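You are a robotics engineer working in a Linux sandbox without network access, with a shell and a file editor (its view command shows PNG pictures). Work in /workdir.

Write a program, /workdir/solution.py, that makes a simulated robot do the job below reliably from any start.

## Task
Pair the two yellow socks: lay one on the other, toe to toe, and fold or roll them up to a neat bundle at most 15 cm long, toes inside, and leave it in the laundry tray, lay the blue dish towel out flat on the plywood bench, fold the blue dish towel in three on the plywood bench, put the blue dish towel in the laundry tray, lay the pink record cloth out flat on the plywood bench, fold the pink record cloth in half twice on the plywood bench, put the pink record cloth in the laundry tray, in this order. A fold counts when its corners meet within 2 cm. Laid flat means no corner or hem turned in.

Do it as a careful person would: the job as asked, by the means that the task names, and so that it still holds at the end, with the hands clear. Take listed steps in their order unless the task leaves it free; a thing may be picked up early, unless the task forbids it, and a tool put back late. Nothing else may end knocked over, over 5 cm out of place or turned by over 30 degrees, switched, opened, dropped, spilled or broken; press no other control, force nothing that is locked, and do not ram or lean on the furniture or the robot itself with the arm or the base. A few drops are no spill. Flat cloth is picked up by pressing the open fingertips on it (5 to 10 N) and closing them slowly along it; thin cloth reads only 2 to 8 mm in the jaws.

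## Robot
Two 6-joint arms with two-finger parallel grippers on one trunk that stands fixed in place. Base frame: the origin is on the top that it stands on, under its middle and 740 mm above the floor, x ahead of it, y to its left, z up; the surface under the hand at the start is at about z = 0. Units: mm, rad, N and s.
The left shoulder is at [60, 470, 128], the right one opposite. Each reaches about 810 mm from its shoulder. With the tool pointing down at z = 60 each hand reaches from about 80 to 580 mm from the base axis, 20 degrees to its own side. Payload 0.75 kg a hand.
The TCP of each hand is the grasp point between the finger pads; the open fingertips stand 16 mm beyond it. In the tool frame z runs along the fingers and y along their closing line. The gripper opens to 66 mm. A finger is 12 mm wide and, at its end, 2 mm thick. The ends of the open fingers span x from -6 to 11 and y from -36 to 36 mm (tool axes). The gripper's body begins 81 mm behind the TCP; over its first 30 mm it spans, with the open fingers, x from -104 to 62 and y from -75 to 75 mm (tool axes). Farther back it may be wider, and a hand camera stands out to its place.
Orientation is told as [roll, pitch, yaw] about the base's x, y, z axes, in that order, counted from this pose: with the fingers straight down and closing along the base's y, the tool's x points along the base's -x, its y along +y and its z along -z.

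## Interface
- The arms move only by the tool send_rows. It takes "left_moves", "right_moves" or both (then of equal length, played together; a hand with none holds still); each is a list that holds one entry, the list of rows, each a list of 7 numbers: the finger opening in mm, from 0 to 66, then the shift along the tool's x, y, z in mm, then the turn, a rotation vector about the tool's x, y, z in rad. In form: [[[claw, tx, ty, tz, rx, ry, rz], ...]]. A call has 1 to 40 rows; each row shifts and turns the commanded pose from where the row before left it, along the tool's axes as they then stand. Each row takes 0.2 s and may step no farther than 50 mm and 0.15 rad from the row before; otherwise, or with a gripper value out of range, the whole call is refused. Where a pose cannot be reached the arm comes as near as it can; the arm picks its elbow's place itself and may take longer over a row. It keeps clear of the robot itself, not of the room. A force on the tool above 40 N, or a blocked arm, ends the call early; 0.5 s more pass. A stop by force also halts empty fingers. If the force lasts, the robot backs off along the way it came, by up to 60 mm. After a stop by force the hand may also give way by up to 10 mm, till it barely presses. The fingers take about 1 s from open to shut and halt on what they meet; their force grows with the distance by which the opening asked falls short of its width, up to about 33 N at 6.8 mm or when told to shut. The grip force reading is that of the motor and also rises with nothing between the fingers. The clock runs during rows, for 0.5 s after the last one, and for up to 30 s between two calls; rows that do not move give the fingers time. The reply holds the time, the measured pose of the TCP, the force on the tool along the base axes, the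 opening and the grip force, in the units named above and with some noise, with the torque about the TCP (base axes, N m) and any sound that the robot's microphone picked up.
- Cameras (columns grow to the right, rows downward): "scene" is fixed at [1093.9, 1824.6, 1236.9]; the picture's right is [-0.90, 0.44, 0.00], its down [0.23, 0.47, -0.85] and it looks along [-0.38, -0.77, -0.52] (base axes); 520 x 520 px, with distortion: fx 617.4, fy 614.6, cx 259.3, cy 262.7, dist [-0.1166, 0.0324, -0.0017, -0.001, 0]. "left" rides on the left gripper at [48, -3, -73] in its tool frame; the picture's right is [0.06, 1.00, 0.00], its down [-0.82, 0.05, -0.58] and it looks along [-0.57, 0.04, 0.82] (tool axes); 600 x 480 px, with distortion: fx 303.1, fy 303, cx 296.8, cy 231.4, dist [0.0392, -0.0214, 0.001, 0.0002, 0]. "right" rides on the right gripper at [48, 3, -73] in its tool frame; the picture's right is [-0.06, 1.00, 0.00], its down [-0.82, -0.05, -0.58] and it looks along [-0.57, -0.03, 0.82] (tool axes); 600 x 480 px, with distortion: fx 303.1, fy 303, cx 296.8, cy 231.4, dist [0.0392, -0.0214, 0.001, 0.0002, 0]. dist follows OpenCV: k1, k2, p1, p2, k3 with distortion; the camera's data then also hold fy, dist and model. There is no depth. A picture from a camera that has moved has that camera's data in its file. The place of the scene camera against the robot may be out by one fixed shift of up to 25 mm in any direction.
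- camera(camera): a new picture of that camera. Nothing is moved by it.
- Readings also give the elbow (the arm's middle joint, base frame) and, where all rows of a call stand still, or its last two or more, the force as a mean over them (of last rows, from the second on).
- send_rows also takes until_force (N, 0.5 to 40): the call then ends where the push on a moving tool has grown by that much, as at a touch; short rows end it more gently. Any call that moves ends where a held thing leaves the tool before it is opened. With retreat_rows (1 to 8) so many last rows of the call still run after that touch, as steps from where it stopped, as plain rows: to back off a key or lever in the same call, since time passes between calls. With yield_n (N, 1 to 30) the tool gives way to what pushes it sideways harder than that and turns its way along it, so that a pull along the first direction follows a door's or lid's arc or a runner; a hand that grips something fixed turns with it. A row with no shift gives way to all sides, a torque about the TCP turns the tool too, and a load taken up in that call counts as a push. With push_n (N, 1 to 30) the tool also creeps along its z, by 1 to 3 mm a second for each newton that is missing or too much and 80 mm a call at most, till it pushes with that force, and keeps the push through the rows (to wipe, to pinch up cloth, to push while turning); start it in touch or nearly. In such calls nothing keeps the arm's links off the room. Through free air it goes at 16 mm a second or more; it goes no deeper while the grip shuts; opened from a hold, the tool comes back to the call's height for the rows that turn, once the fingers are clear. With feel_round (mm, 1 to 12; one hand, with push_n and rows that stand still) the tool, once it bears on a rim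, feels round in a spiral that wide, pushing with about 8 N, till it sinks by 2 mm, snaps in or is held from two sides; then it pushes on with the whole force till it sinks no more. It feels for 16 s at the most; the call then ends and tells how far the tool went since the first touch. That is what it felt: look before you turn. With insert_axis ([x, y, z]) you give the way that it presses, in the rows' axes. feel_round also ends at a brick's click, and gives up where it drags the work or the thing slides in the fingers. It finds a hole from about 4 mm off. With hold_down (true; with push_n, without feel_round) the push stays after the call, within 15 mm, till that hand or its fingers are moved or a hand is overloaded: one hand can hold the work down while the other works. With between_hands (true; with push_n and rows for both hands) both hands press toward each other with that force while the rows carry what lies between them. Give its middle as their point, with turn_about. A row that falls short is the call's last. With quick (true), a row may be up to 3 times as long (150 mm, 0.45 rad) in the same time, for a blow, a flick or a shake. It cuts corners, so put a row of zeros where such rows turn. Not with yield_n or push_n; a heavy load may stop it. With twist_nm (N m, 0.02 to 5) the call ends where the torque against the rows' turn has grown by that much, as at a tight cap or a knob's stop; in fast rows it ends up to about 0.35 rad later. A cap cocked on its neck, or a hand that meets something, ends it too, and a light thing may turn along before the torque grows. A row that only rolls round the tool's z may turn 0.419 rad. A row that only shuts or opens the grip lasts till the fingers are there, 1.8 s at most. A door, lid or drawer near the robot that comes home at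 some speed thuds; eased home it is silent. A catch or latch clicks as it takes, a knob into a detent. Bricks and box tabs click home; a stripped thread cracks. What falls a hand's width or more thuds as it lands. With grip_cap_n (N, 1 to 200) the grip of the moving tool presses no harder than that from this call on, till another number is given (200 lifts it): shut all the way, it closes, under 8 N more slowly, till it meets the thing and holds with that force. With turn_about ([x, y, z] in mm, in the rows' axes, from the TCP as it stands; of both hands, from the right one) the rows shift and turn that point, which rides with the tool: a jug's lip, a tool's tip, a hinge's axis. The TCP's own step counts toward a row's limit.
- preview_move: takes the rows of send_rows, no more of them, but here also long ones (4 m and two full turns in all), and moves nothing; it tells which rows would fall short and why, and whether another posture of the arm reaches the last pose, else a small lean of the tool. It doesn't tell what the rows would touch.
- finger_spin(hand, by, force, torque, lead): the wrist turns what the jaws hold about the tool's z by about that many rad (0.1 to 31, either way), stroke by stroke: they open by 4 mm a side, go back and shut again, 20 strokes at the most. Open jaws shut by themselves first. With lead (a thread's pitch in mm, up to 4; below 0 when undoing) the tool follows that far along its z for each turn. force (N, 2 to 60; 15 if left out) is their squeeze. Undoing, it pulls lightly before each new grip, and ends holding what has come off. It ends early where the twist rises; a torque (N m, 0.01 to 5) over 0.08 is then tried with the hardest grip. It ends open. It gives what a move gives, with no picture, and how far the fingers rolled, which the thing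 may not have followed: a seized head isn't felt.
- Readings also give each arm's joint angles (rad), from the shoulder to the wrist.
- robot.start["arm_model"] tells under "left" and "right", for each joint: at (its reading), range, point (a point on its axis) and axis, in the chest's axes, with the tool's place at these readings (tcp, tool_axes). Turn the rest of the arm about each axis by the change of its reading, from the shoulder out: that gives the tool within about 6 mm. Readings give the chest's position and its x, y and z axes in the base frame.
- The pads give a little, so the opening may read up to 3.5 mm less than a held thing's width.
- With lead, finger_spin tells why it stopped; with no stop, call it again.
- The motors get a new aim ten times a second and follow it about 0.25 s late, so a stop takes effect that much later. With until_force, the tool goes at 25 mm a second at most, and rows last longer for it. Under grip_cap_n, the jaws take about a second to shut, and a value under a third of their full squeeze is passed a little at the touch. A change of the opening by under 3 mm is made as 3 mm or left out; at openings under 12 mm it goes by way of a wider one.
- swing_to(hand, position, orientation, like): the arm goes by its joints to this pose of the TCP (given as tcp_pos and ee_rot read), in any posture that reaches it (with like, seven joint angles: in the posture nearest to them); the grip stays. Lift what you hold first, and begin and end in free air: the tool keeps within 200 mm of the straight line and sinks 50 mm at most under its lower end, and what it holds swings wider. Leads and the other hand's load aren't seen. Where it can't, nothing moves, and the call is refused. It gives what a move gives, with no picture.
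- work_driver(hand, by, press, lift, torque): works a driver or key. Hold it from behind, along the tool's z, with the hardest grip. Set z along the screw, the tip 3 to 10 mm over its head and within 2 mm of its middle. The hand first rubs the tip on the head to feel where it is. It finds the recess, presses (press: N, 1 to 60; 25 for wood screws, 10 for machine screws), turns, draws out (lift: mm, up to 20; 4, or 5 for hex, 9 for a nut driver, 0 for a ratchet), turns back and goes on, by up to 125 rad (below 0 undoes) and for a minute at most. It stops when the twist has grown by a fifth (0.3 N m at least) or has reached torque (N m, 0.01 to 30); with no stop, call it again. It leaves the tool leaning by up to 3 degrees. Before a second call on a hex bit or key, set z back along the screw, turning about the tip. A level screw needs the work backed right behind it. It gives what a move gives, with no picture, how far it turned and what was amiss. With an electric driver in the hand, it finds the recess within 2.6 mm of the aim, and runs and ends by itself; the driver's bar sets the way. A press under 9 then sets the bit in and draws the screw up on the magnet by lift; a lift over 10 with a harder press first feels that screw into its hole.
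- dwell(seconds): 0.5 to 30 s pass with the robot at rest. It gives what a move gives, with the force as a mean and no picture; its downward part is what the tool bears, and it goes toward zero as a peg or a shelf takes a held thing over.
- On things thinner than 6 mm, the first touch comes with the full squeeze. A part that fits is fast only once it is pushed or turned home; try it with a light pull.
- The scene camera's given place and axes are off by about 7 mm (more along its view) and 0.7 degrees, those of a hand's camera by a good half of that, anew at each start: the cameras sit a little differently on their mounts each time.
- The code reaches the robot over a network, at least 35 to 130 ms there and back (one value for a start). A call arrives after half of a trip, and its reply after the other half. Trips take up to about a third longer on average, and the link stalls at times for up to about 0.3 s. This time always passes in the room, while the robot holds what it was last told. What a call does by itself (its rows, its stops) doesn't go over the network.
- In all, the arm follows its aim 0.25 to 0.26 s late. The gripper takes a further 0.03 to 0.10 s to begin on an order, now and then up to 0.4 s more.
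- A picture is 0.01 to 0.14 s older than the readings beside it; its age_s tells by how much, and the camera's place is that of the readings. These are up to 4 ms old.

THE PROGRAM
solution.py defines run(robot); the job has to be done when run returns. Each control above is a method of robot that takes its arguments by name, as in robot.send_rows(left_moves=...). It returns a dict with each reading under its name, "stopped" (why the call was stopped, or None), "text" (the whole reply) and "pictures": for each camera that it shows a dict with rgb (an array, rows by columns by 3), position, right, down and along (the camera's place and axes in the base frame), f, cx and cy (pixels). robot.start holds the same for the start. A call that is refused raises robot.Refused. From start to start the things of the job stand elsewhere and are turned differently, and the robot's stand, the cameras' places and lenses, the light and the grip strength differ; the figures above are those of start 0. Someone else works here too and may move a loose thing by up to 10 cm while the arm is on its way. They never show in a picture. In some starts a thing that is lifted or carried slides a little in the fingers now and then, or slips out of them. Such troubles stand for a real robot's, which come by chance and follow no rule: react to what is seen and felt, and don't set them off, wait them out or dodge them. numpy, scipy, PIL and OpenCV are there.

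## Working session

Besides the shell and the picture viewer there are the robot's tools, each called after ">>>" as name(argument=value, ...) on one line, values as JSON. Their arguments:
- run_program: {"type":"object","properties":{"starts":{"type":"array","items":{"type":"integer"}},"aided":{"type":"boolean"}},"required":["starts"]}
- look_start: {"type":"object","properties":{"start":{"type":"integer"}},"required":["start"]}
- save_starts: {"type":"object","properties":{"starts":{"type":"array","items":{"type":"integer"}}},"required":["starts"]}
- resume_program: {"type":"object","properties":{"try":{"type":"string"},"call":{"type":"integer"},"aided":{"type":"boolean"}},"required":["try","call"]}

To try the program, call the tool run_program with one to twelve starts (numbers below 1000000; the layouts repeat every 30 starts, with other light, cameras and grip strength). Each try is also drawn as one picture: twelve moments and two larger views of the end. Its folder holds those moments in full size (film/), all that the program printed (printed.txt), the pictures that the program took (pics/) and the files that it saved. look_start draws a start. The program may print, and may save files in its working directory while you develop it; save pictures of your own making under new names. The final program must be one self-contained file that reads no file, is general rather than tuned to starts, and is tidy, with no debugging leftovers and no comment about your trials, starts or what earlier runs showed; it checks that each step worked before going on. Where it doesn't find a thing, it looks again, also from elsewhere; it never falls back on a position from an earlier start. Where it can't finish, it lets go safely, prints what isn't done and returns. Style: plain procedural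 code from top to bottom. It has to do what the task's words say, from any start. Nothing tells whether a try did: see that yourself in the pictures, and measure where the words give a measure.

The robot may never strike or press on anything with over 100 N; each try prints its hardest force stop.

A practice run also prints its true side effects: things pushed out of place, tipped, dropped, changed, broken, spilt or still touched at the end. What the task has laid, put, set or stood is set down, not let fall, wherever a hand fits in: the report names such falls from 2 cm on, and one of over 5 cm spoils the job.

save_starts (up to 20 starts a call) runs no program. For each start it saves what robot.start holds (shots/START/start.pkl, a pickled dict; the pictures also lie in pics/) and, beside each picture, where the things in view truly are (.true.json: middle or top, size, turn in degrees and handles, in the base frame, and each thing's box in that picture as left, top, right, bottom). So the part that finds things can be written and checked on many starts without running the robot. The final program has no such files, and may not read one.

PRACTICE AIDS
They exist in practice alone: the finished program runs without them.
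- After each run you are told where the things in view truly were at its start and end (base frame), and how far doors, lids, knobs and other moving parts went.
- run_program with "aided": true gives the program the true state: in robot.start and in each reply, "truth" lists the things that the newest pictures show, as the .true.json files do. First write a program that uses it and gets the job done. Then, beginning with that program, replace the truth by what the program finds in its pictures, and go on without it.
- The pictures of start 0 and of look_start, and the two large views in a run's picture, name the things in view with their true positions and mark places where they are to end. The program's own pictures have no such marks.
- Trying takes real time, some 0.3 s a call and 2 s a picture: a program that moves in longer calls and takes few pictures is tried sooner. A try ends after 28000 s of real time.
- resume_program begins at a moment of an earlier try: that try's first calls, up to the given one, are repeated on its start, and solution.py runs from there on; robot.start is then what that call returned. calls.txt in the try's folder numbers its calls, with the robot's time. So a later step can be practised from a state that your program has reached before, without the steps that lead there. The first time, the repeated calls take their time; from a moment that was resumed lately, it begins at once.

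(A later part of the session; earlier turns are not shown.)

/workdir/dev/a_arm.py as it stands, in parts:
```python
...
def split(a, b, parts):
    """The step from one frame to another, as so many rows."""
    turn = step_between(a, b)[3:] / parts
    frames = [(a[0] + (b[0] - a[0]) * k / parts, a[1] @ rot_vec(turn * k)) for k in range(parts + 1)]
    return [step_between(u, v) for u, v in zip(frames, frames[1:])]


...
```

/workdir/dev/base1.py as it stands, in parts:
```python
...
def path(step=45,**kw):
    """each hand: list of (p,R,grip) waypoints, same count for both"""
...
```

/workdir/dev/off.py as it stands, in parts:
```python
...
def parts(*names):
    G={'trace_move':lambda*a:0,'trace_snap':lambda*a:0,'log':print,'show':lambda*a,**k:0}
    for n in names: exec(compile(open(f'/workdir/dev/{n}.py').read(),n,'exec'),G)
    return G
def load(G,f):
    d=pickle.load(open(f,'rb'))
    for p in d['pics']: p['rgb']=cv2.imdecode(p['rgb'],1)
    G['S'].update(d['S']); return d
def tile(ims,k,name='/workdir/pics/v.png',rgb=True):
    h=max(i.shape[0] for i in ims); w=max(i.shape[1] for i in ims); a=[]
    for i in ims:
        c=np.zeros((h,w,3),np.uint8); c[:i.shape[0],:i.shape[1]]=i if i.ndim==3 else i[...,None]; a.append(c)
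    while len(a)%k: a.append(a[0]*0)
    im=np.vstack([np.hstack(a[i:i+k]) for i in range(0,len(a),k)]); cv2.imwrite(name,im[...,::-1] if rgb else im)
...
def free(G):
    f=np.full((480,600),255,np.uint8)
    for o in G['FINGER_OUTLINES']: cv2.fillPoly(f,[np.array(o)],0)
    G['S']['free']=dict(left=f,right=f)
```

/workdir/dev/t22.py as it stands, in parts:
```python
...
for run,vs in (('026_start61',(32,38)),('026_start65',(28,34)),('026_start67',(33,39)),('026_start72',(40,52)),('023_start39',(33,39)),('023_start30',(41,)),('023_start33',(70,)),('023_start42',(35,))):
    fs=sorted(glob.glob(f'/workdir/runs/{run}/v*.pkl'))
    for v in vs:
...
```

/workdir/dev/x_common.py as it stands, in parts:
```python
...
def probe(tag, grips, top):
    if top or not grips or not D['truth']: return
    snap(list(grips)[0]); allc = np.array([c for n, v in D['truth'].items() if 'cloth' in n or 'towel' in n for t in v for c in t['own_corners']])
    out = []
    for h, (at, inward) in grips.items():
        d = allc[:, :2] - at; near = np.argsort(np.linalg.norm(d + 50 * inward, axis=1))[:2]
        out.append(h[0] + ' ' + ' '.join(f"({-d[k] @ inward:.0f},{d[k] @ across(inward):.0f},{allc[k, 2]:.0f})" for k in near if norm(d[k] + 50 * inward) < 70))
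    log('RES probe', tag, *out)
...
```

```bash
cd /workdir/dev; python3 fl.py 027 blue | cut -c1-170; python3 seq.py 027 | sed 's/size\[[^ ]*//g' | cut -c1-520
```

```text
== start93
== start96
   fold   -4 2  -2 0  v32 [[568,148,1],[583,-122,2],[180,-156,1],[157,116,1]] top 9 
   shut [20 44 14 1 0] 19.1>16.7 2.3/27.1 17.7>15.7 5.9/4.6  v32 d[[-13,6],[-4,4],[38,-4],[34,-1]] top 27 
   laid  v32 [[573,149,1],[583,-112,1],[441,-124,1],[437,145,2]] top 15 
   size [139.82 292.17] fill 0.94  v34 [[566,150,1],[575,-114,1],[434,-124,1],[431,147,2]] top 12 
   scooped 14.9/8.2/23.5 v37 [[552,124,12],[576,-123,1],[434,-133,1],[443,124,42]] top 46 
   size [138.4 2814] fill 0.98  v40 [[457,537,5],[441,262,5],[306,280,6],[330,550,7]] top 26 
== start98
   fold   -2 0   0 -2  v55 [[601,-130,12],[613,134,11],[206,154,1],[201,-124,1]] top 12 
   shut [20 44 14 0 0] 16.6>16.8 6.7/4.4 15.4>11.7 7.0/3.4  v55 d[[-15,-2],[-21,4],[17,1],[16,0]] top 20 
   laid  v55 [[592,-132,4],[582,141,9],[449,140,2],[456,-133,2]] top 20 
   size [1417 279.74] fill 0.99  v58 [[585,-135,2],[579,138,8],[445,141,2],[448,-134,1]] top 18 
   scooped 16.6/3.5/24.0 v61 [[585,-134,2],[552,122,45],[464,133,33],[448,-132,2]] top 62 
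   size [140.5 276.8] fill 0.97  v64 [[489,312,6],[484,585,5],[372,598,5],[353,323,10]] top 24 
== start100
   fold   2 4   2 -2  v63 [[203,-122,1],[213,154,1],[621,130,1],[588,-114,1]] top 14 
   shut [20 44 14 0 0] 14.7>10.7 2.5/25.9 15.1>10.8 2.5/26.1  v63 d[[15,-2],[20,-3],[-16,4],[-15,-4]] top 23 
   laid  v63 [[438,-127,1],[454,142,1],[589,137,1],[560,-120,1]] top 16 
   size [142.98 269.78] fill 0.97  v66 [[433,-131,1],[446,140,1],[582,133,1],[555,-120,1]] top 17 
   scooped 17.2/8.1/14.7 v69 [[431,-135,1],[472,126,23],[569,100,12],[554,-127,1]] top 45 
   size [140.75 289.43] fill 0.93  v72 [[277,309,6],[322,572,5],[437,543,5],[416,284,27]] top 32 
== start101
   fold   -2 2  0 0  v48 [[207,177,9],[180,-95,16],[582,-140,1],[605,126,20]] top 20 
   shut [20 44 14 0 0] 19.4>14.1 2.3/33.5 18.4>14.3 0.0/23.0  v48 d[[19,2],[10,1],[1,8],[-17,10]] top 22 
   undone  v48 d[[-1,1],[-8,3],[-4,2],[-10,3]] top 20 
   shut [26 44 18 0 0.03] 19.3>16.4 2.3/23.7 20.6>17.7 0.0/11.6  v48 d[[23,5],[7,6],[-4,3],[-13,5]] top 21 
   undone  v48 d[[2,3],[-11,5],[-6,2],[-13,3]] top 21 
   shut [30 44 18 0 -0.03] 22.3>3.7 22.9/0.1 18.6>2.8 20.3/0.3  v48 d[[7,1],[6,0],[-19,-1],[-20,1]] top 21 
   laid  v48 [[450,154,4],[409,-117,15],[546,-141,1],[594,122,11]] top 31 
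   size [156.13 279.42] fill 0.95  v51 [[450,154,5],[405,-114,15],[542,-140,1],[590,122,12]] top 30 
   scooped 11.3/4.4/26.3 v54 [[480,127,64],[396,-111,15],[531,-143,1],[573,106,6]] top 64 
   size [155.22 284.53] fill 0.91  v57 [[303,566,5],[301,307,44],[382,266,14],[444,518,12]] top 44 
== start104
== start106
   fold   0 0  -2 -6  v57 [[568,155,6],[586,-109,2],[198,-143,1],[200,132,1]] top 17 
   shut [20 44 14 0 0] 16.1>14.4 6.5/3.3 20.6>14.0 2.1/32.8  v57 d[[-15,0],[-26,-8],[1,1],[15,1]] top 21 
   laid  v57 [[541,162,3],[575,-106,1],[431,-141,3],[389,130,1]] top 33 
   size [161.64 295.34] fill 0.90  v60 [[539,163,3],[566,-105,2],[424,-139,2],[384,134,1]] top 27 
   scooped 12.9/4.7/21.2 v63 [[506,138,39],[567,-104,2],[424,-139,2],[411,130,1]] top 58 
   size [160.56 287.1 ] fill 0.92  v66 [[481,540,6],[489,266,5],[351,274,40],[390,507,5]] top 40 
== start109
   fold   -4 -2   0 -2  v58 [[206,144,9],[197,-126,1],[602,-135,1],[604,139,15]] top 15 
   shut [20 44 14 0 0] 14.0>10.2 2.3/33.2 18.2>15.3 7.0/5.4  v58 d[[45,15],[15,14],[-13,-3],[-13,-2]] top 24 
   laid  v58 [[485,147,16],[451,-119,7],[590,-137,1],[594,139,4]] top 28 
   size [139.39 286.27] fill 0.95  v61 [[481,147,12],[443,-115,7],[580,-138,1],[594,136,1]] top 19 
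   scooped 19.8/3.4/24.3 v64 [[487,122,49],[439,-112,6],[576,-136,1],[573,129,14]] top 49 
   size [147.66 288.47] fill 0.91  v67 [[334,546,29],[301,284,31],[423,260,26],[385,465,5]] top 31 
== start110
== start113
== start114
   fold   -6 0  -4 -2  v54 [[177,-142,1],[188,125,1],[593,125,7],[585,-143,3]] top 12 
   shut [20 44 14 1 0] 14.3>14.7 2.3/32.6 14.0>12.1 2.8/15.3  v54 d[[30,-4],[32,4],[-4,0],[-8,-3]] top 27 
   laid  v54 [[451,-145,2],[461,122,1],[596,127,1],[588,-144,1]] top 18 
   size [141.42 280.53] fill 0.98  v57 [[443,-143,2],[455,123,1],[592,125,1],[580,-143,2]] top 19 
   scooped 17.8/8.3/29.7 v60 [[443,-144,2],[472,112,32],[573,119,24],[580,-144,2]] top 44 
   size [142.41 2816] fill 0.96  v63 [[306,269,9],[333,537,5],[458,528,5],[442,255,5]] top 29 
== start117
   fold   -6 2  -2 0  v48 [[562,144,1],[581,-125,15],[176,-161,7],[170,107,16]] top 16 
   shut [20 44 14 0 0] 17.6>12.9 6.4/4.1 14.4>10.4 2.2/32.3  v48 d[[-16,1],[-18,-1],[17,-1],[14,2]] top 18 
   laid  v48 [[572,138,1],[571,-133,7],[432,-144,6],[417,120,17]] top 22 
   size [1666 275.28] fill 0.92  v51 [[569,137,1],[563,-134,5],[423,-139,6],[414,120,18]] top 23 
   scooped 12.0/10.4/22.9 v54 [[532,127,16],[564,-134,5],[424,-140,6],[424,113,33]] top 45 
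   size [153.69 319.95] fill 0.79  v57 [[453,320,19],[438,239,1],[337,280,50],[290,536,20]] top 50 
start93 0.31(v3) <trail> 0.47(v6) <away 222> 0.46(v10) <away 222> 0.96(v14) {269,234,266,254 36.9} 0.96(v17) {263,239,261,259 34.7} <away 234> 1.02(v21) {263,259,264,263 30.7} 1.02(v24) {262,255,261,266 22.9} <away 227> 1.04(v28) {258,261,268,267 19.0} 1.04(v31) {258,259,265,270 7.0} FOLD MISS  FOLD  GAVEUP 0.22(v40) <trail> 0.45(v43) FORCE s312>365 <away 345> 0.52(v46) s438>472 <away 452> 0.60(v49) TRAVEL 0.60(v52) FORCE s207>250 <away 230> 0.74(v56) FORCE s334>342 <away 334> 0.93(v60) {277,269,394,365 29.3} <away

start96 0.21(v13) <trail> 0.46(v16) FORCE s157>224 <away 204> 0.78(v21) <away 358> 1.01(v25) {276,272,413,402 18.1} <away 242> 1.02(v30) {406,410,278,272 8.8} FOLD   DONE 254.6 0.23(v46) <trail> 0.44(v50) <away 223> 0.42(v53) MISS s194>320 <away 300> 0.36(v56) <trail> 0.27(v60) <trail> 0.34(v63) <trail> 0.34(v66) <trail> 0.35(v69) <trail> 0.53(v73) FORCE s194>220 <away 200> 0.98(v77) {254,254,259,253 11.6} 

start98 0.26(v3) <trail> 0.45(v6) <toward 232> 0.52(v9) <toward 215> 0.37(v13) <trail> MISS 0.57(v17) <away 229> 0.71(v21) <away 220> 1.01(v24) {261,255,262,257 12.1} 1.01(v26) {257,258,262,259 5.5} FOLD  FOLD  GAVEUP 0.24(v36) <trail> 0.53(v39) FORCE s183>259 <away 239> 0.72(v44) <away 233> 1.02(v49) {406,414,278,271 11.7} 1.02(v53) {404,412,278,270 8.0} FOLD   DONE 488.8 

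start100 0.23(v12) <trail> 0.41(v15) <away 388> 0.49(v19) s336>442 <away 422> 0.72(v23) <toward 361> 0.75(v27) FORCE s344>373 <away 353> 0.69(v30) <trail> 0.38(v33) <trail> MISS 0.34(v37) <trail> 0.41(v41) FORCE s192>202 <toward 192> 0.88(v44) {397,420,259,225 43.6} <away 236> 0.94(v49) {394,389,274,260 14.9} 0.98(v52) {409,408,264,268 19.6} <away 240> 0.97(v57) {404,408,272,262 17.7} 0.98(v61) {404,412,271,262 15.7} FOLD   DONE 495.7 0.22(v74) <trail> 0.32(v77) <trail> 

start101 0.29(v7) <trail> 0.42(v10) <away 218> 0.79(v14) <away 226> 1.00(v18) {255,262,262,263 15.5} 1.03(v21) {265,257,268,261 11.7} FOLD  FOLD  GAVEUP 0.21(v31) <trail> 0.47(v34) FORCE s324>369 <away 349> 0.48(v37) <away 236> 1.00(v42) {405,402,276,273 18.2} 1.02(v46) {413,407,274,278 11.1} FOLD   DONE 437.3 

start104 0.21(v9) <trail> 0.42(v13) s426>460 <away 440> 0.56(v16) FORCE <away 233> 0.52(v20) <away 240> 0.45(v24) <toward 241> 0.43(v28) <trail> 0.41(v31) DOUBTED 0.42(v34) <trail> 0.42(v37) s415>449 <away 429> 0.62(v40) <away 239> 0.99(v45) {403,410,269,273 13.6} 1.02(v49) {412,412,276,276 16.6} <away 248> 0.92(v53) {367,378,277,269 27.3} 0.93(v55) {356,397,282,264 38.3} <toward 241> 0.81(v59) 

start106 0.32(v3) <trail> 0.33(v6) <trail> 0.43(v9) s292>326 <away 306> 0.57(v12) <away 221> 0.87(v16) {243,218,286,229 53.0} <away 226> 0.98(v20) {255,257,256,258 10.3} FOLD  FOLD   DONE 281.6 0.23(v35) <trail> 0.46(v38) FORCE s323>365 <away 345> 0.46(v41) <away 233> 0.88(v46) {358,375,279,244 36.2} 0.90(v50) {383,363,273,262 31.2} <away 242> 0.94(v55) {390,382,270,267 12.3} FOLD   GAVEUP 

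start109 0.22(v8) <trail> 0.42(v11) MISS FORCE s315>363 <toward 343> 0.93(v16) {280,233,390,419 43.2} <toward 376> 1.03(v21) {271,276,406,419 8.6} MISS <away 241> 0.91(v25) {349,376,279,276 45.4} <away 244> 0.93(v29) {347,390,283,277 47.4} <toward 244> 0.91(v32) {377,350,277,280 43.7} 0.90(v35) {357,373,261,286 37.2} <away 238> 0.90(v40) {348,366,284,267 45.6} <away 246> 0.93(v45) {358,383,284,273 35.7} 0.94(v47) {347,397,281,281 46.7} <away 243> 0.90(v51) {346,377,276,278 48.1} <away 243> 1.03(v56) {410,408,284,27

start110 0.28(v3) <trail> 0.68(v7) s316>350 <away 330> 0.51(v10) FORCE s196>227 <away 207> 0.50(v13) TRAVEL 0.50(v16) <trail> 0.39(v20) s307>341 <away 321> 0.55(v23) <away 226> 0.49(v26) s300>334 <away 314> 0.48(v29) MISS MISS FORCE s193>222 <away 202> 0.80(v33) MISS MISS FORCE s184>223 <away 203> 0.82(v36) <away 232> 0.86(v40) {219,227,258,253 32.3} 0.88(v43) {236,215,257,265 36.1} <away 227> 0.90(v47) {237,225,262,253 25.9} 0.89(v50) {237,218,262,257 33.3} <away 230> 0.97(v54) {251,261,263,249 23.2} 1.01(v57) {25

start113 0.26(v3) <trail> 0.43(v7) FORCE s197>219 <away 199> 0.52(v11) FORCE s191>239 <away 219> 0.91(v15) {251,219,265,256 37.4} 0.91(v18) {257,220,263,257 36.3} <toward 227> 1.02(v22) {258,261,263,264 30.2} 1.03(v25) {260,262,263,264 16.4} FOLD  FOLD  GAVEUP 0.21(v35) <trail> 0.31(v39) <trail> 0.36(v42) <trail> 0.38(v45) <trail> 0.56(v49) <toward 358> 0.83(v54) FORCE s212>225 <away 212> 0.73(v59) <away 371> 0.77(v62) <trail> 0.38(v65) <trail> 

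start114 0.30(v3) <trail> MISS 0.46(v6) s330>364 <away 344> 0.50(v9) <away 223> 0.51(v12) s324>358 <away 338> 0.49(v15) FORCE s191>230 <away 210> 1.01(v18) {252,256,267,260 12.3} 1.01(v21) {249,258,266,262 9.2} FOLD  FOLD  FORCE  DONE 291.0 0.23(v36) <trail> 0.46(v39) FORCE s341>365 <toward 345> 0.95(v43) {234,291,377,421 52.7} <away 244> 1.01(v48) {401,410,276,276 18.1} 1.02(v52) {404,407,275,279 11.3} FOLD   DONE 456.1 

start117 0.37(v3) <trail> 0.35(v6) <trail> 0.39(v9) <toward 218> 0.85(v13) <toward 227> 1.04(v17) {263,261,261,268 9.6} FOLD  FOLD  GAVEUP 0.19(v26) <trail> 0.55(v30) s439>473 <away 453> 0.59(v33) TRAVEL <away 238> 0.54(v37) FORCE s294>325 <away 305> 0.86(v41) {260,274,354,364 39.6} <away 244> 1.02(v46) {407,409,279,275 10.3} FOLD   GAVEUP 
```

```bash
cd /workdir/dev; cat > crop.py <<'E'
"""crop.py name half scale RUN:v,... : raw picture crops round the true centre of a thing, true corners marked"""
import sys,glob; sys.path.insert(0,'/workdir/dev')
from off import *
G=parts('a_arm','b_cam','d_see'); free(G); name=sys.argv[1]; half=int(sys.argv[2]); k=float(sys.argv[3]); ims=[]
for a in sys.argv[4:]:
    run,sel=a.split(':'); fs=sorted(glob.glob(f'/workdir/runs/{run}/v*.pkl'))
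    for v in sel.split(','):
        d=load(G,fs[int(v)-1]); t=[t for n,x in d['truth'].items() if name in n for t in x][0]
        for p in d['pics']:
            u,w=G['project'](p,np.array([t['centre']]+t['own_corners'],float))
            if u[0]<0: continue
            im=cv2.getRectSubPix(p['rgb'],(2*half,2*half),(float(u[0]),float(w[0]))); im=np.clip(255*(im/255.)**0.75,0,255).astype(np.uint8)
            im=cv2.resize(im,None,fx=k,fy=k,interpolation=cv2.INTER_CUBIC)
            for i in range(1,len(u)): cv2.circle(im,(int((u[i]-u[0]+half)*k),int((w[i]-w[0]+half)*k)),2,(0,255,0),-1)
            cv2.putText(im,f"{run[4:]} v{v} {p['hand']}",(3,14),0,0.5,(0,255,0),1); ims.append(im)
tile(ims,min(len(ims),max(1,1900//ims[0].shape[1])))
E
python3 crop.py pink 75 3 023_start46:38 023_start48:67 023_start52:51 023_start57:41 023_start55:42 026_start67:62
```

```text
(no output)
```

View /workdir/pics/v.png

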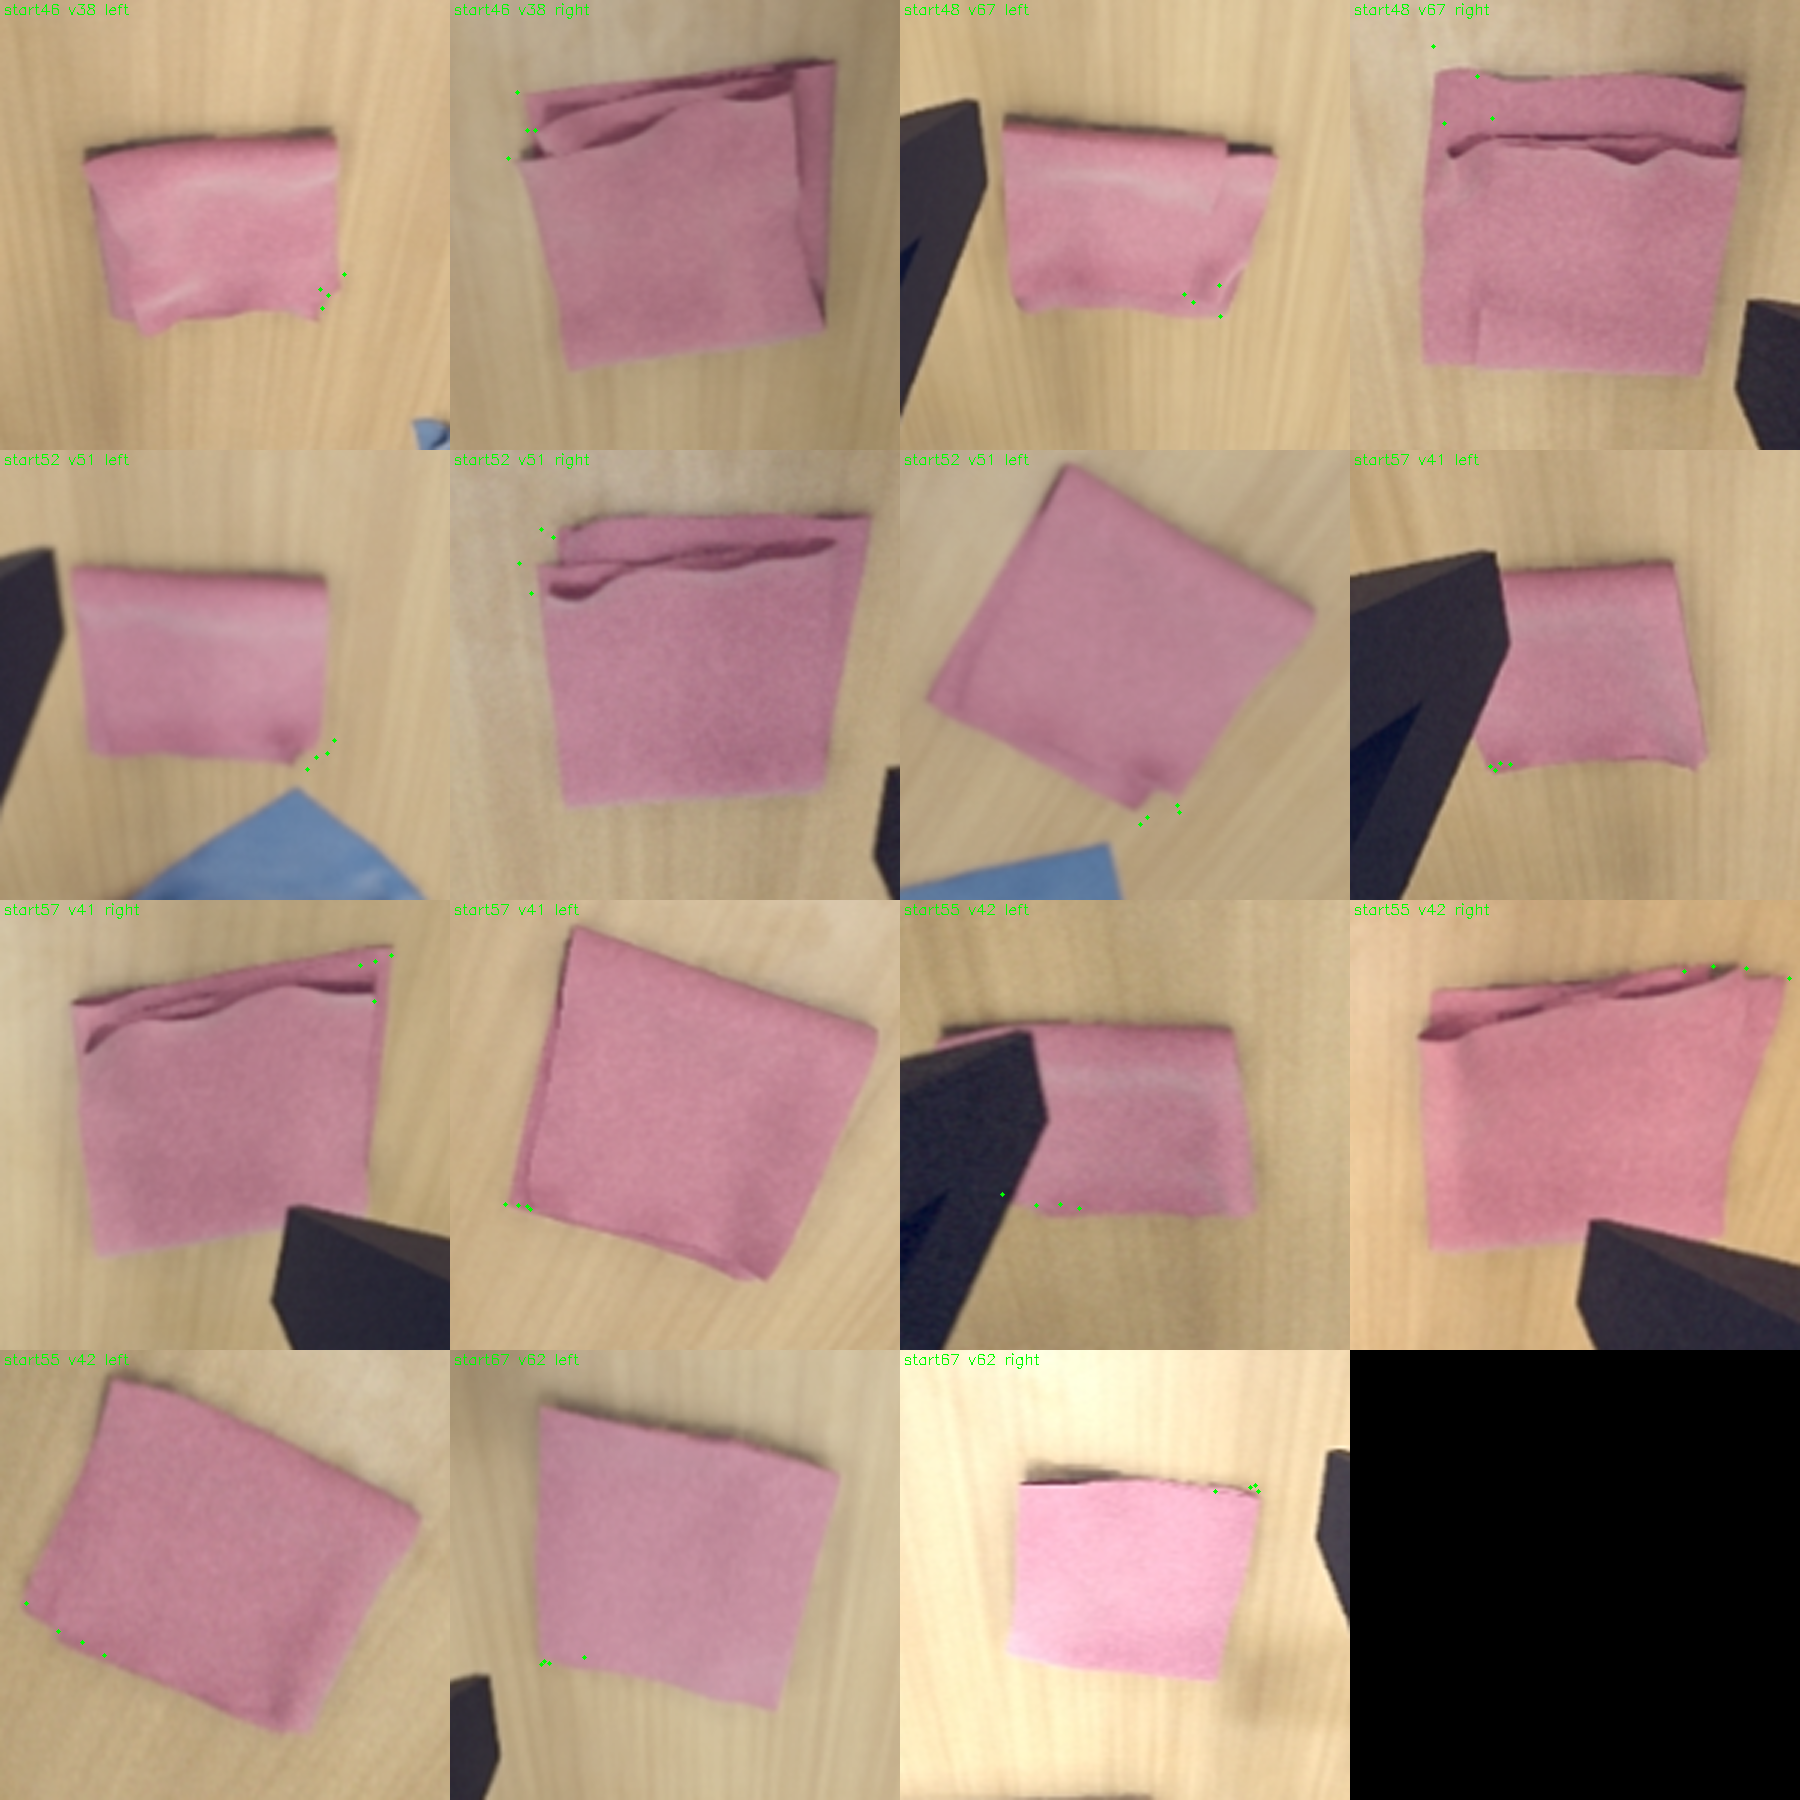

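```bash
cd /workdir/dev; python3 mos.py blue 0.95 box=100,-260,680,260 027_start109:21,25,29,32,35,40,45,47,51,56 027_start104:45,49,53,55,59,63 027_start106:46,50,55 027_start100:44,49; grep -E "^RES (flatten|hold|lay|pinch)" ../runs/027_start109/log.txt | sed -n '9,36p' | sed -E 's/array//g; s/lean=\[[^]]*\]//g; s/ +/ /g; s/size None//' | cut -c5-200
```

```text
pinch 52 10 0.0 {'left': 'err=[2. 2.] z=1 F=11.6 -> 2.2/12.3 roll=0.000'}
lay toward 343 352.0 [([ 0.6 , -0.18]), ([0.6 , 0.18])]
flatten 2 share 0.93 view 16 t 130.2 [[172, -293, 8], [434, -295, 6], [437, 118, 1], [178, 64, 10]] open 0.89 top 19.0 
hold 5.0 ({'left': (([413.22, 102.92]), ([-0.99, -0.1 ])), 'right': (([ 405.29, -279.42]), ([-1. , 0.03]))}, 0.0207572677197847)
pinch 52 7 0.0 {'left': 'err=[1. 2.] z=2 F=8.1 -> 1.9/10.9 roll=-0.020', 'right': 'err=[-1. -0.] z=4 F=7.4 -> 2.2/14.8 roll=0.000'}
lay toward 376 352.0 [([ 0.6 , -0.18]), ([0.6 , 0.18])]
flatten 3 share 1.03 view 21 t 159.7 [[438, -336, 1], [168, -296, 10], [217, 108, 1], [488, 71, 1]] open 0.99 top 10.0 
hold -4.1 ({'left': (([467.2 , 45.18]), ([-0.12, -0.99])), 'right': (([225.56, 72.81]), ([-0.1 , -0.99]))}, 1.684656543692693)
pinch 52 7 0.0 {'left': 'err=[1. 4.] z=2 F=9.3 -> 0.0/15.3 roll=-0.020', 'right': 'err=[12. -4.] z=3 F=11.5 -> 2.2/28.3 roll=0.000'}
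pinch 52 10 0.0 {'left': 'err=[-1. 1.] z=0 F=11.3 -> 2.2/27.2 roll=-0.020'}
lay away 241 390 [([-0.05, -0.18]), ([0. , 0.18])]
flatten 4 share 0.91 view 25 t 194.3 [[203, 149, 3], [192, -123, 1], [506, -131, 2], [544, 135, 4]] open 0.87 top 21.0 
hold -4.7 ({'left': (([234.52, 138.21]), ([ 1. , -0.04])), 'right': (([ 225.97, -108.34]), ([ 1. , -0.03]))}, 0.03462899474117931)
pinch 52 7 0.0 {'left': 'err=[0. 1.] z=2 F=10.4 -> 1.9/33.1 roll=0.000', 'right': 'err=[ 1. -1.] z=3 F=12.5 -> 1.4/12.6 roll=0.000'}
lay away 244 390 [([-0.05, -0.18]), ([0. , 0.18])]
flatten 5 share 0.93 view 29 t 221.3 [[591, 112, 17], [468, -106, 14], [163, -82, 1], [207, 190, 1]] open 0.89 top 22.0 
hold -4.2 ({'left': (([545.48, 130.68]), ([-0.99, 0.14])), 'right': (([ 470.99, -103.99]), ([-0.99, 0.11]))}, 0.307362963765903)
pinch 52 7 0.0 {'left': 'err=[1. 4.] z=2 F=7.4 -> 2.2/24.2 roll=0.000', 'right': 'err=[ 4. -6.] z=4 F=9.4 -> 2.6/26.4 roll=0.000'}
lay toward 244 370 [([ 0.6 , -0.18]), ([0.6 , 0.18])]
flatten 6 share 0.91 view 32 t 247.7 [[201, 144, 13], [168, -109, 1], [511, -187, 1], [553, 79, 30]] open 0.88 top 30.0 
flatten 7 share 0.90 view 35 t 280.4 [[174, 198, 14], [149, -61, 1], [482, -149, 1], [533, 112, 21]] open 0.87 top 27.0 
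hold -3.4 ({'left': (([207.59, 170.91]), ([ 0.98, -0.19])), 'right': (([158.65, -54.94]), ([ 0.97, -0.25]))}, 0.21340078984299637)
pinch 52 7 0.0 {'left': 'err=[ 3. -0.] z=2 F=14.9 -> 2.5/22.9 roll=0.000', 'right': 'err=[ 2. -1.] z=3 F=8.9 -> 2.3/33.1 roll=0.000'}
lay away 238 390 [([-0.05, -0.18]), ([0. , 0.18])]
flatten 8 share 0.90 view 40 t 309.4 [[595, 134, 28], [540, -119, 7], [238, -146, 1], [233, 131, 1]] open 0.87 top 28.0 
hold -3.1 ({'left': (([258.97, 120.09]), ([1. , 0.02])), 'right': (([ 266.09, -130.4 ]), ([1. , 0.08]))}, -0.02839062114254709)
pinch 52 7 0.0 {'left': 'err=[1. 2.] z=2 F=8.4 -> 1.7/29.4 roll=0.000', 'right': 'err=[ 1. -0.] z=3 F=17.4 -> 2.5/15.0 roll=0.000'}
lay away 246 390 [([-0.05, -0.18]), ([0. , 0.18])]Traceback (most recent call last):
  File "/workdir/dev/mos.py", line 24, in <module>
    ims+=[one(fs[i-1],name,k,box) for i in idx]
              ~~^^^^^
IndexError: list index out of range
```

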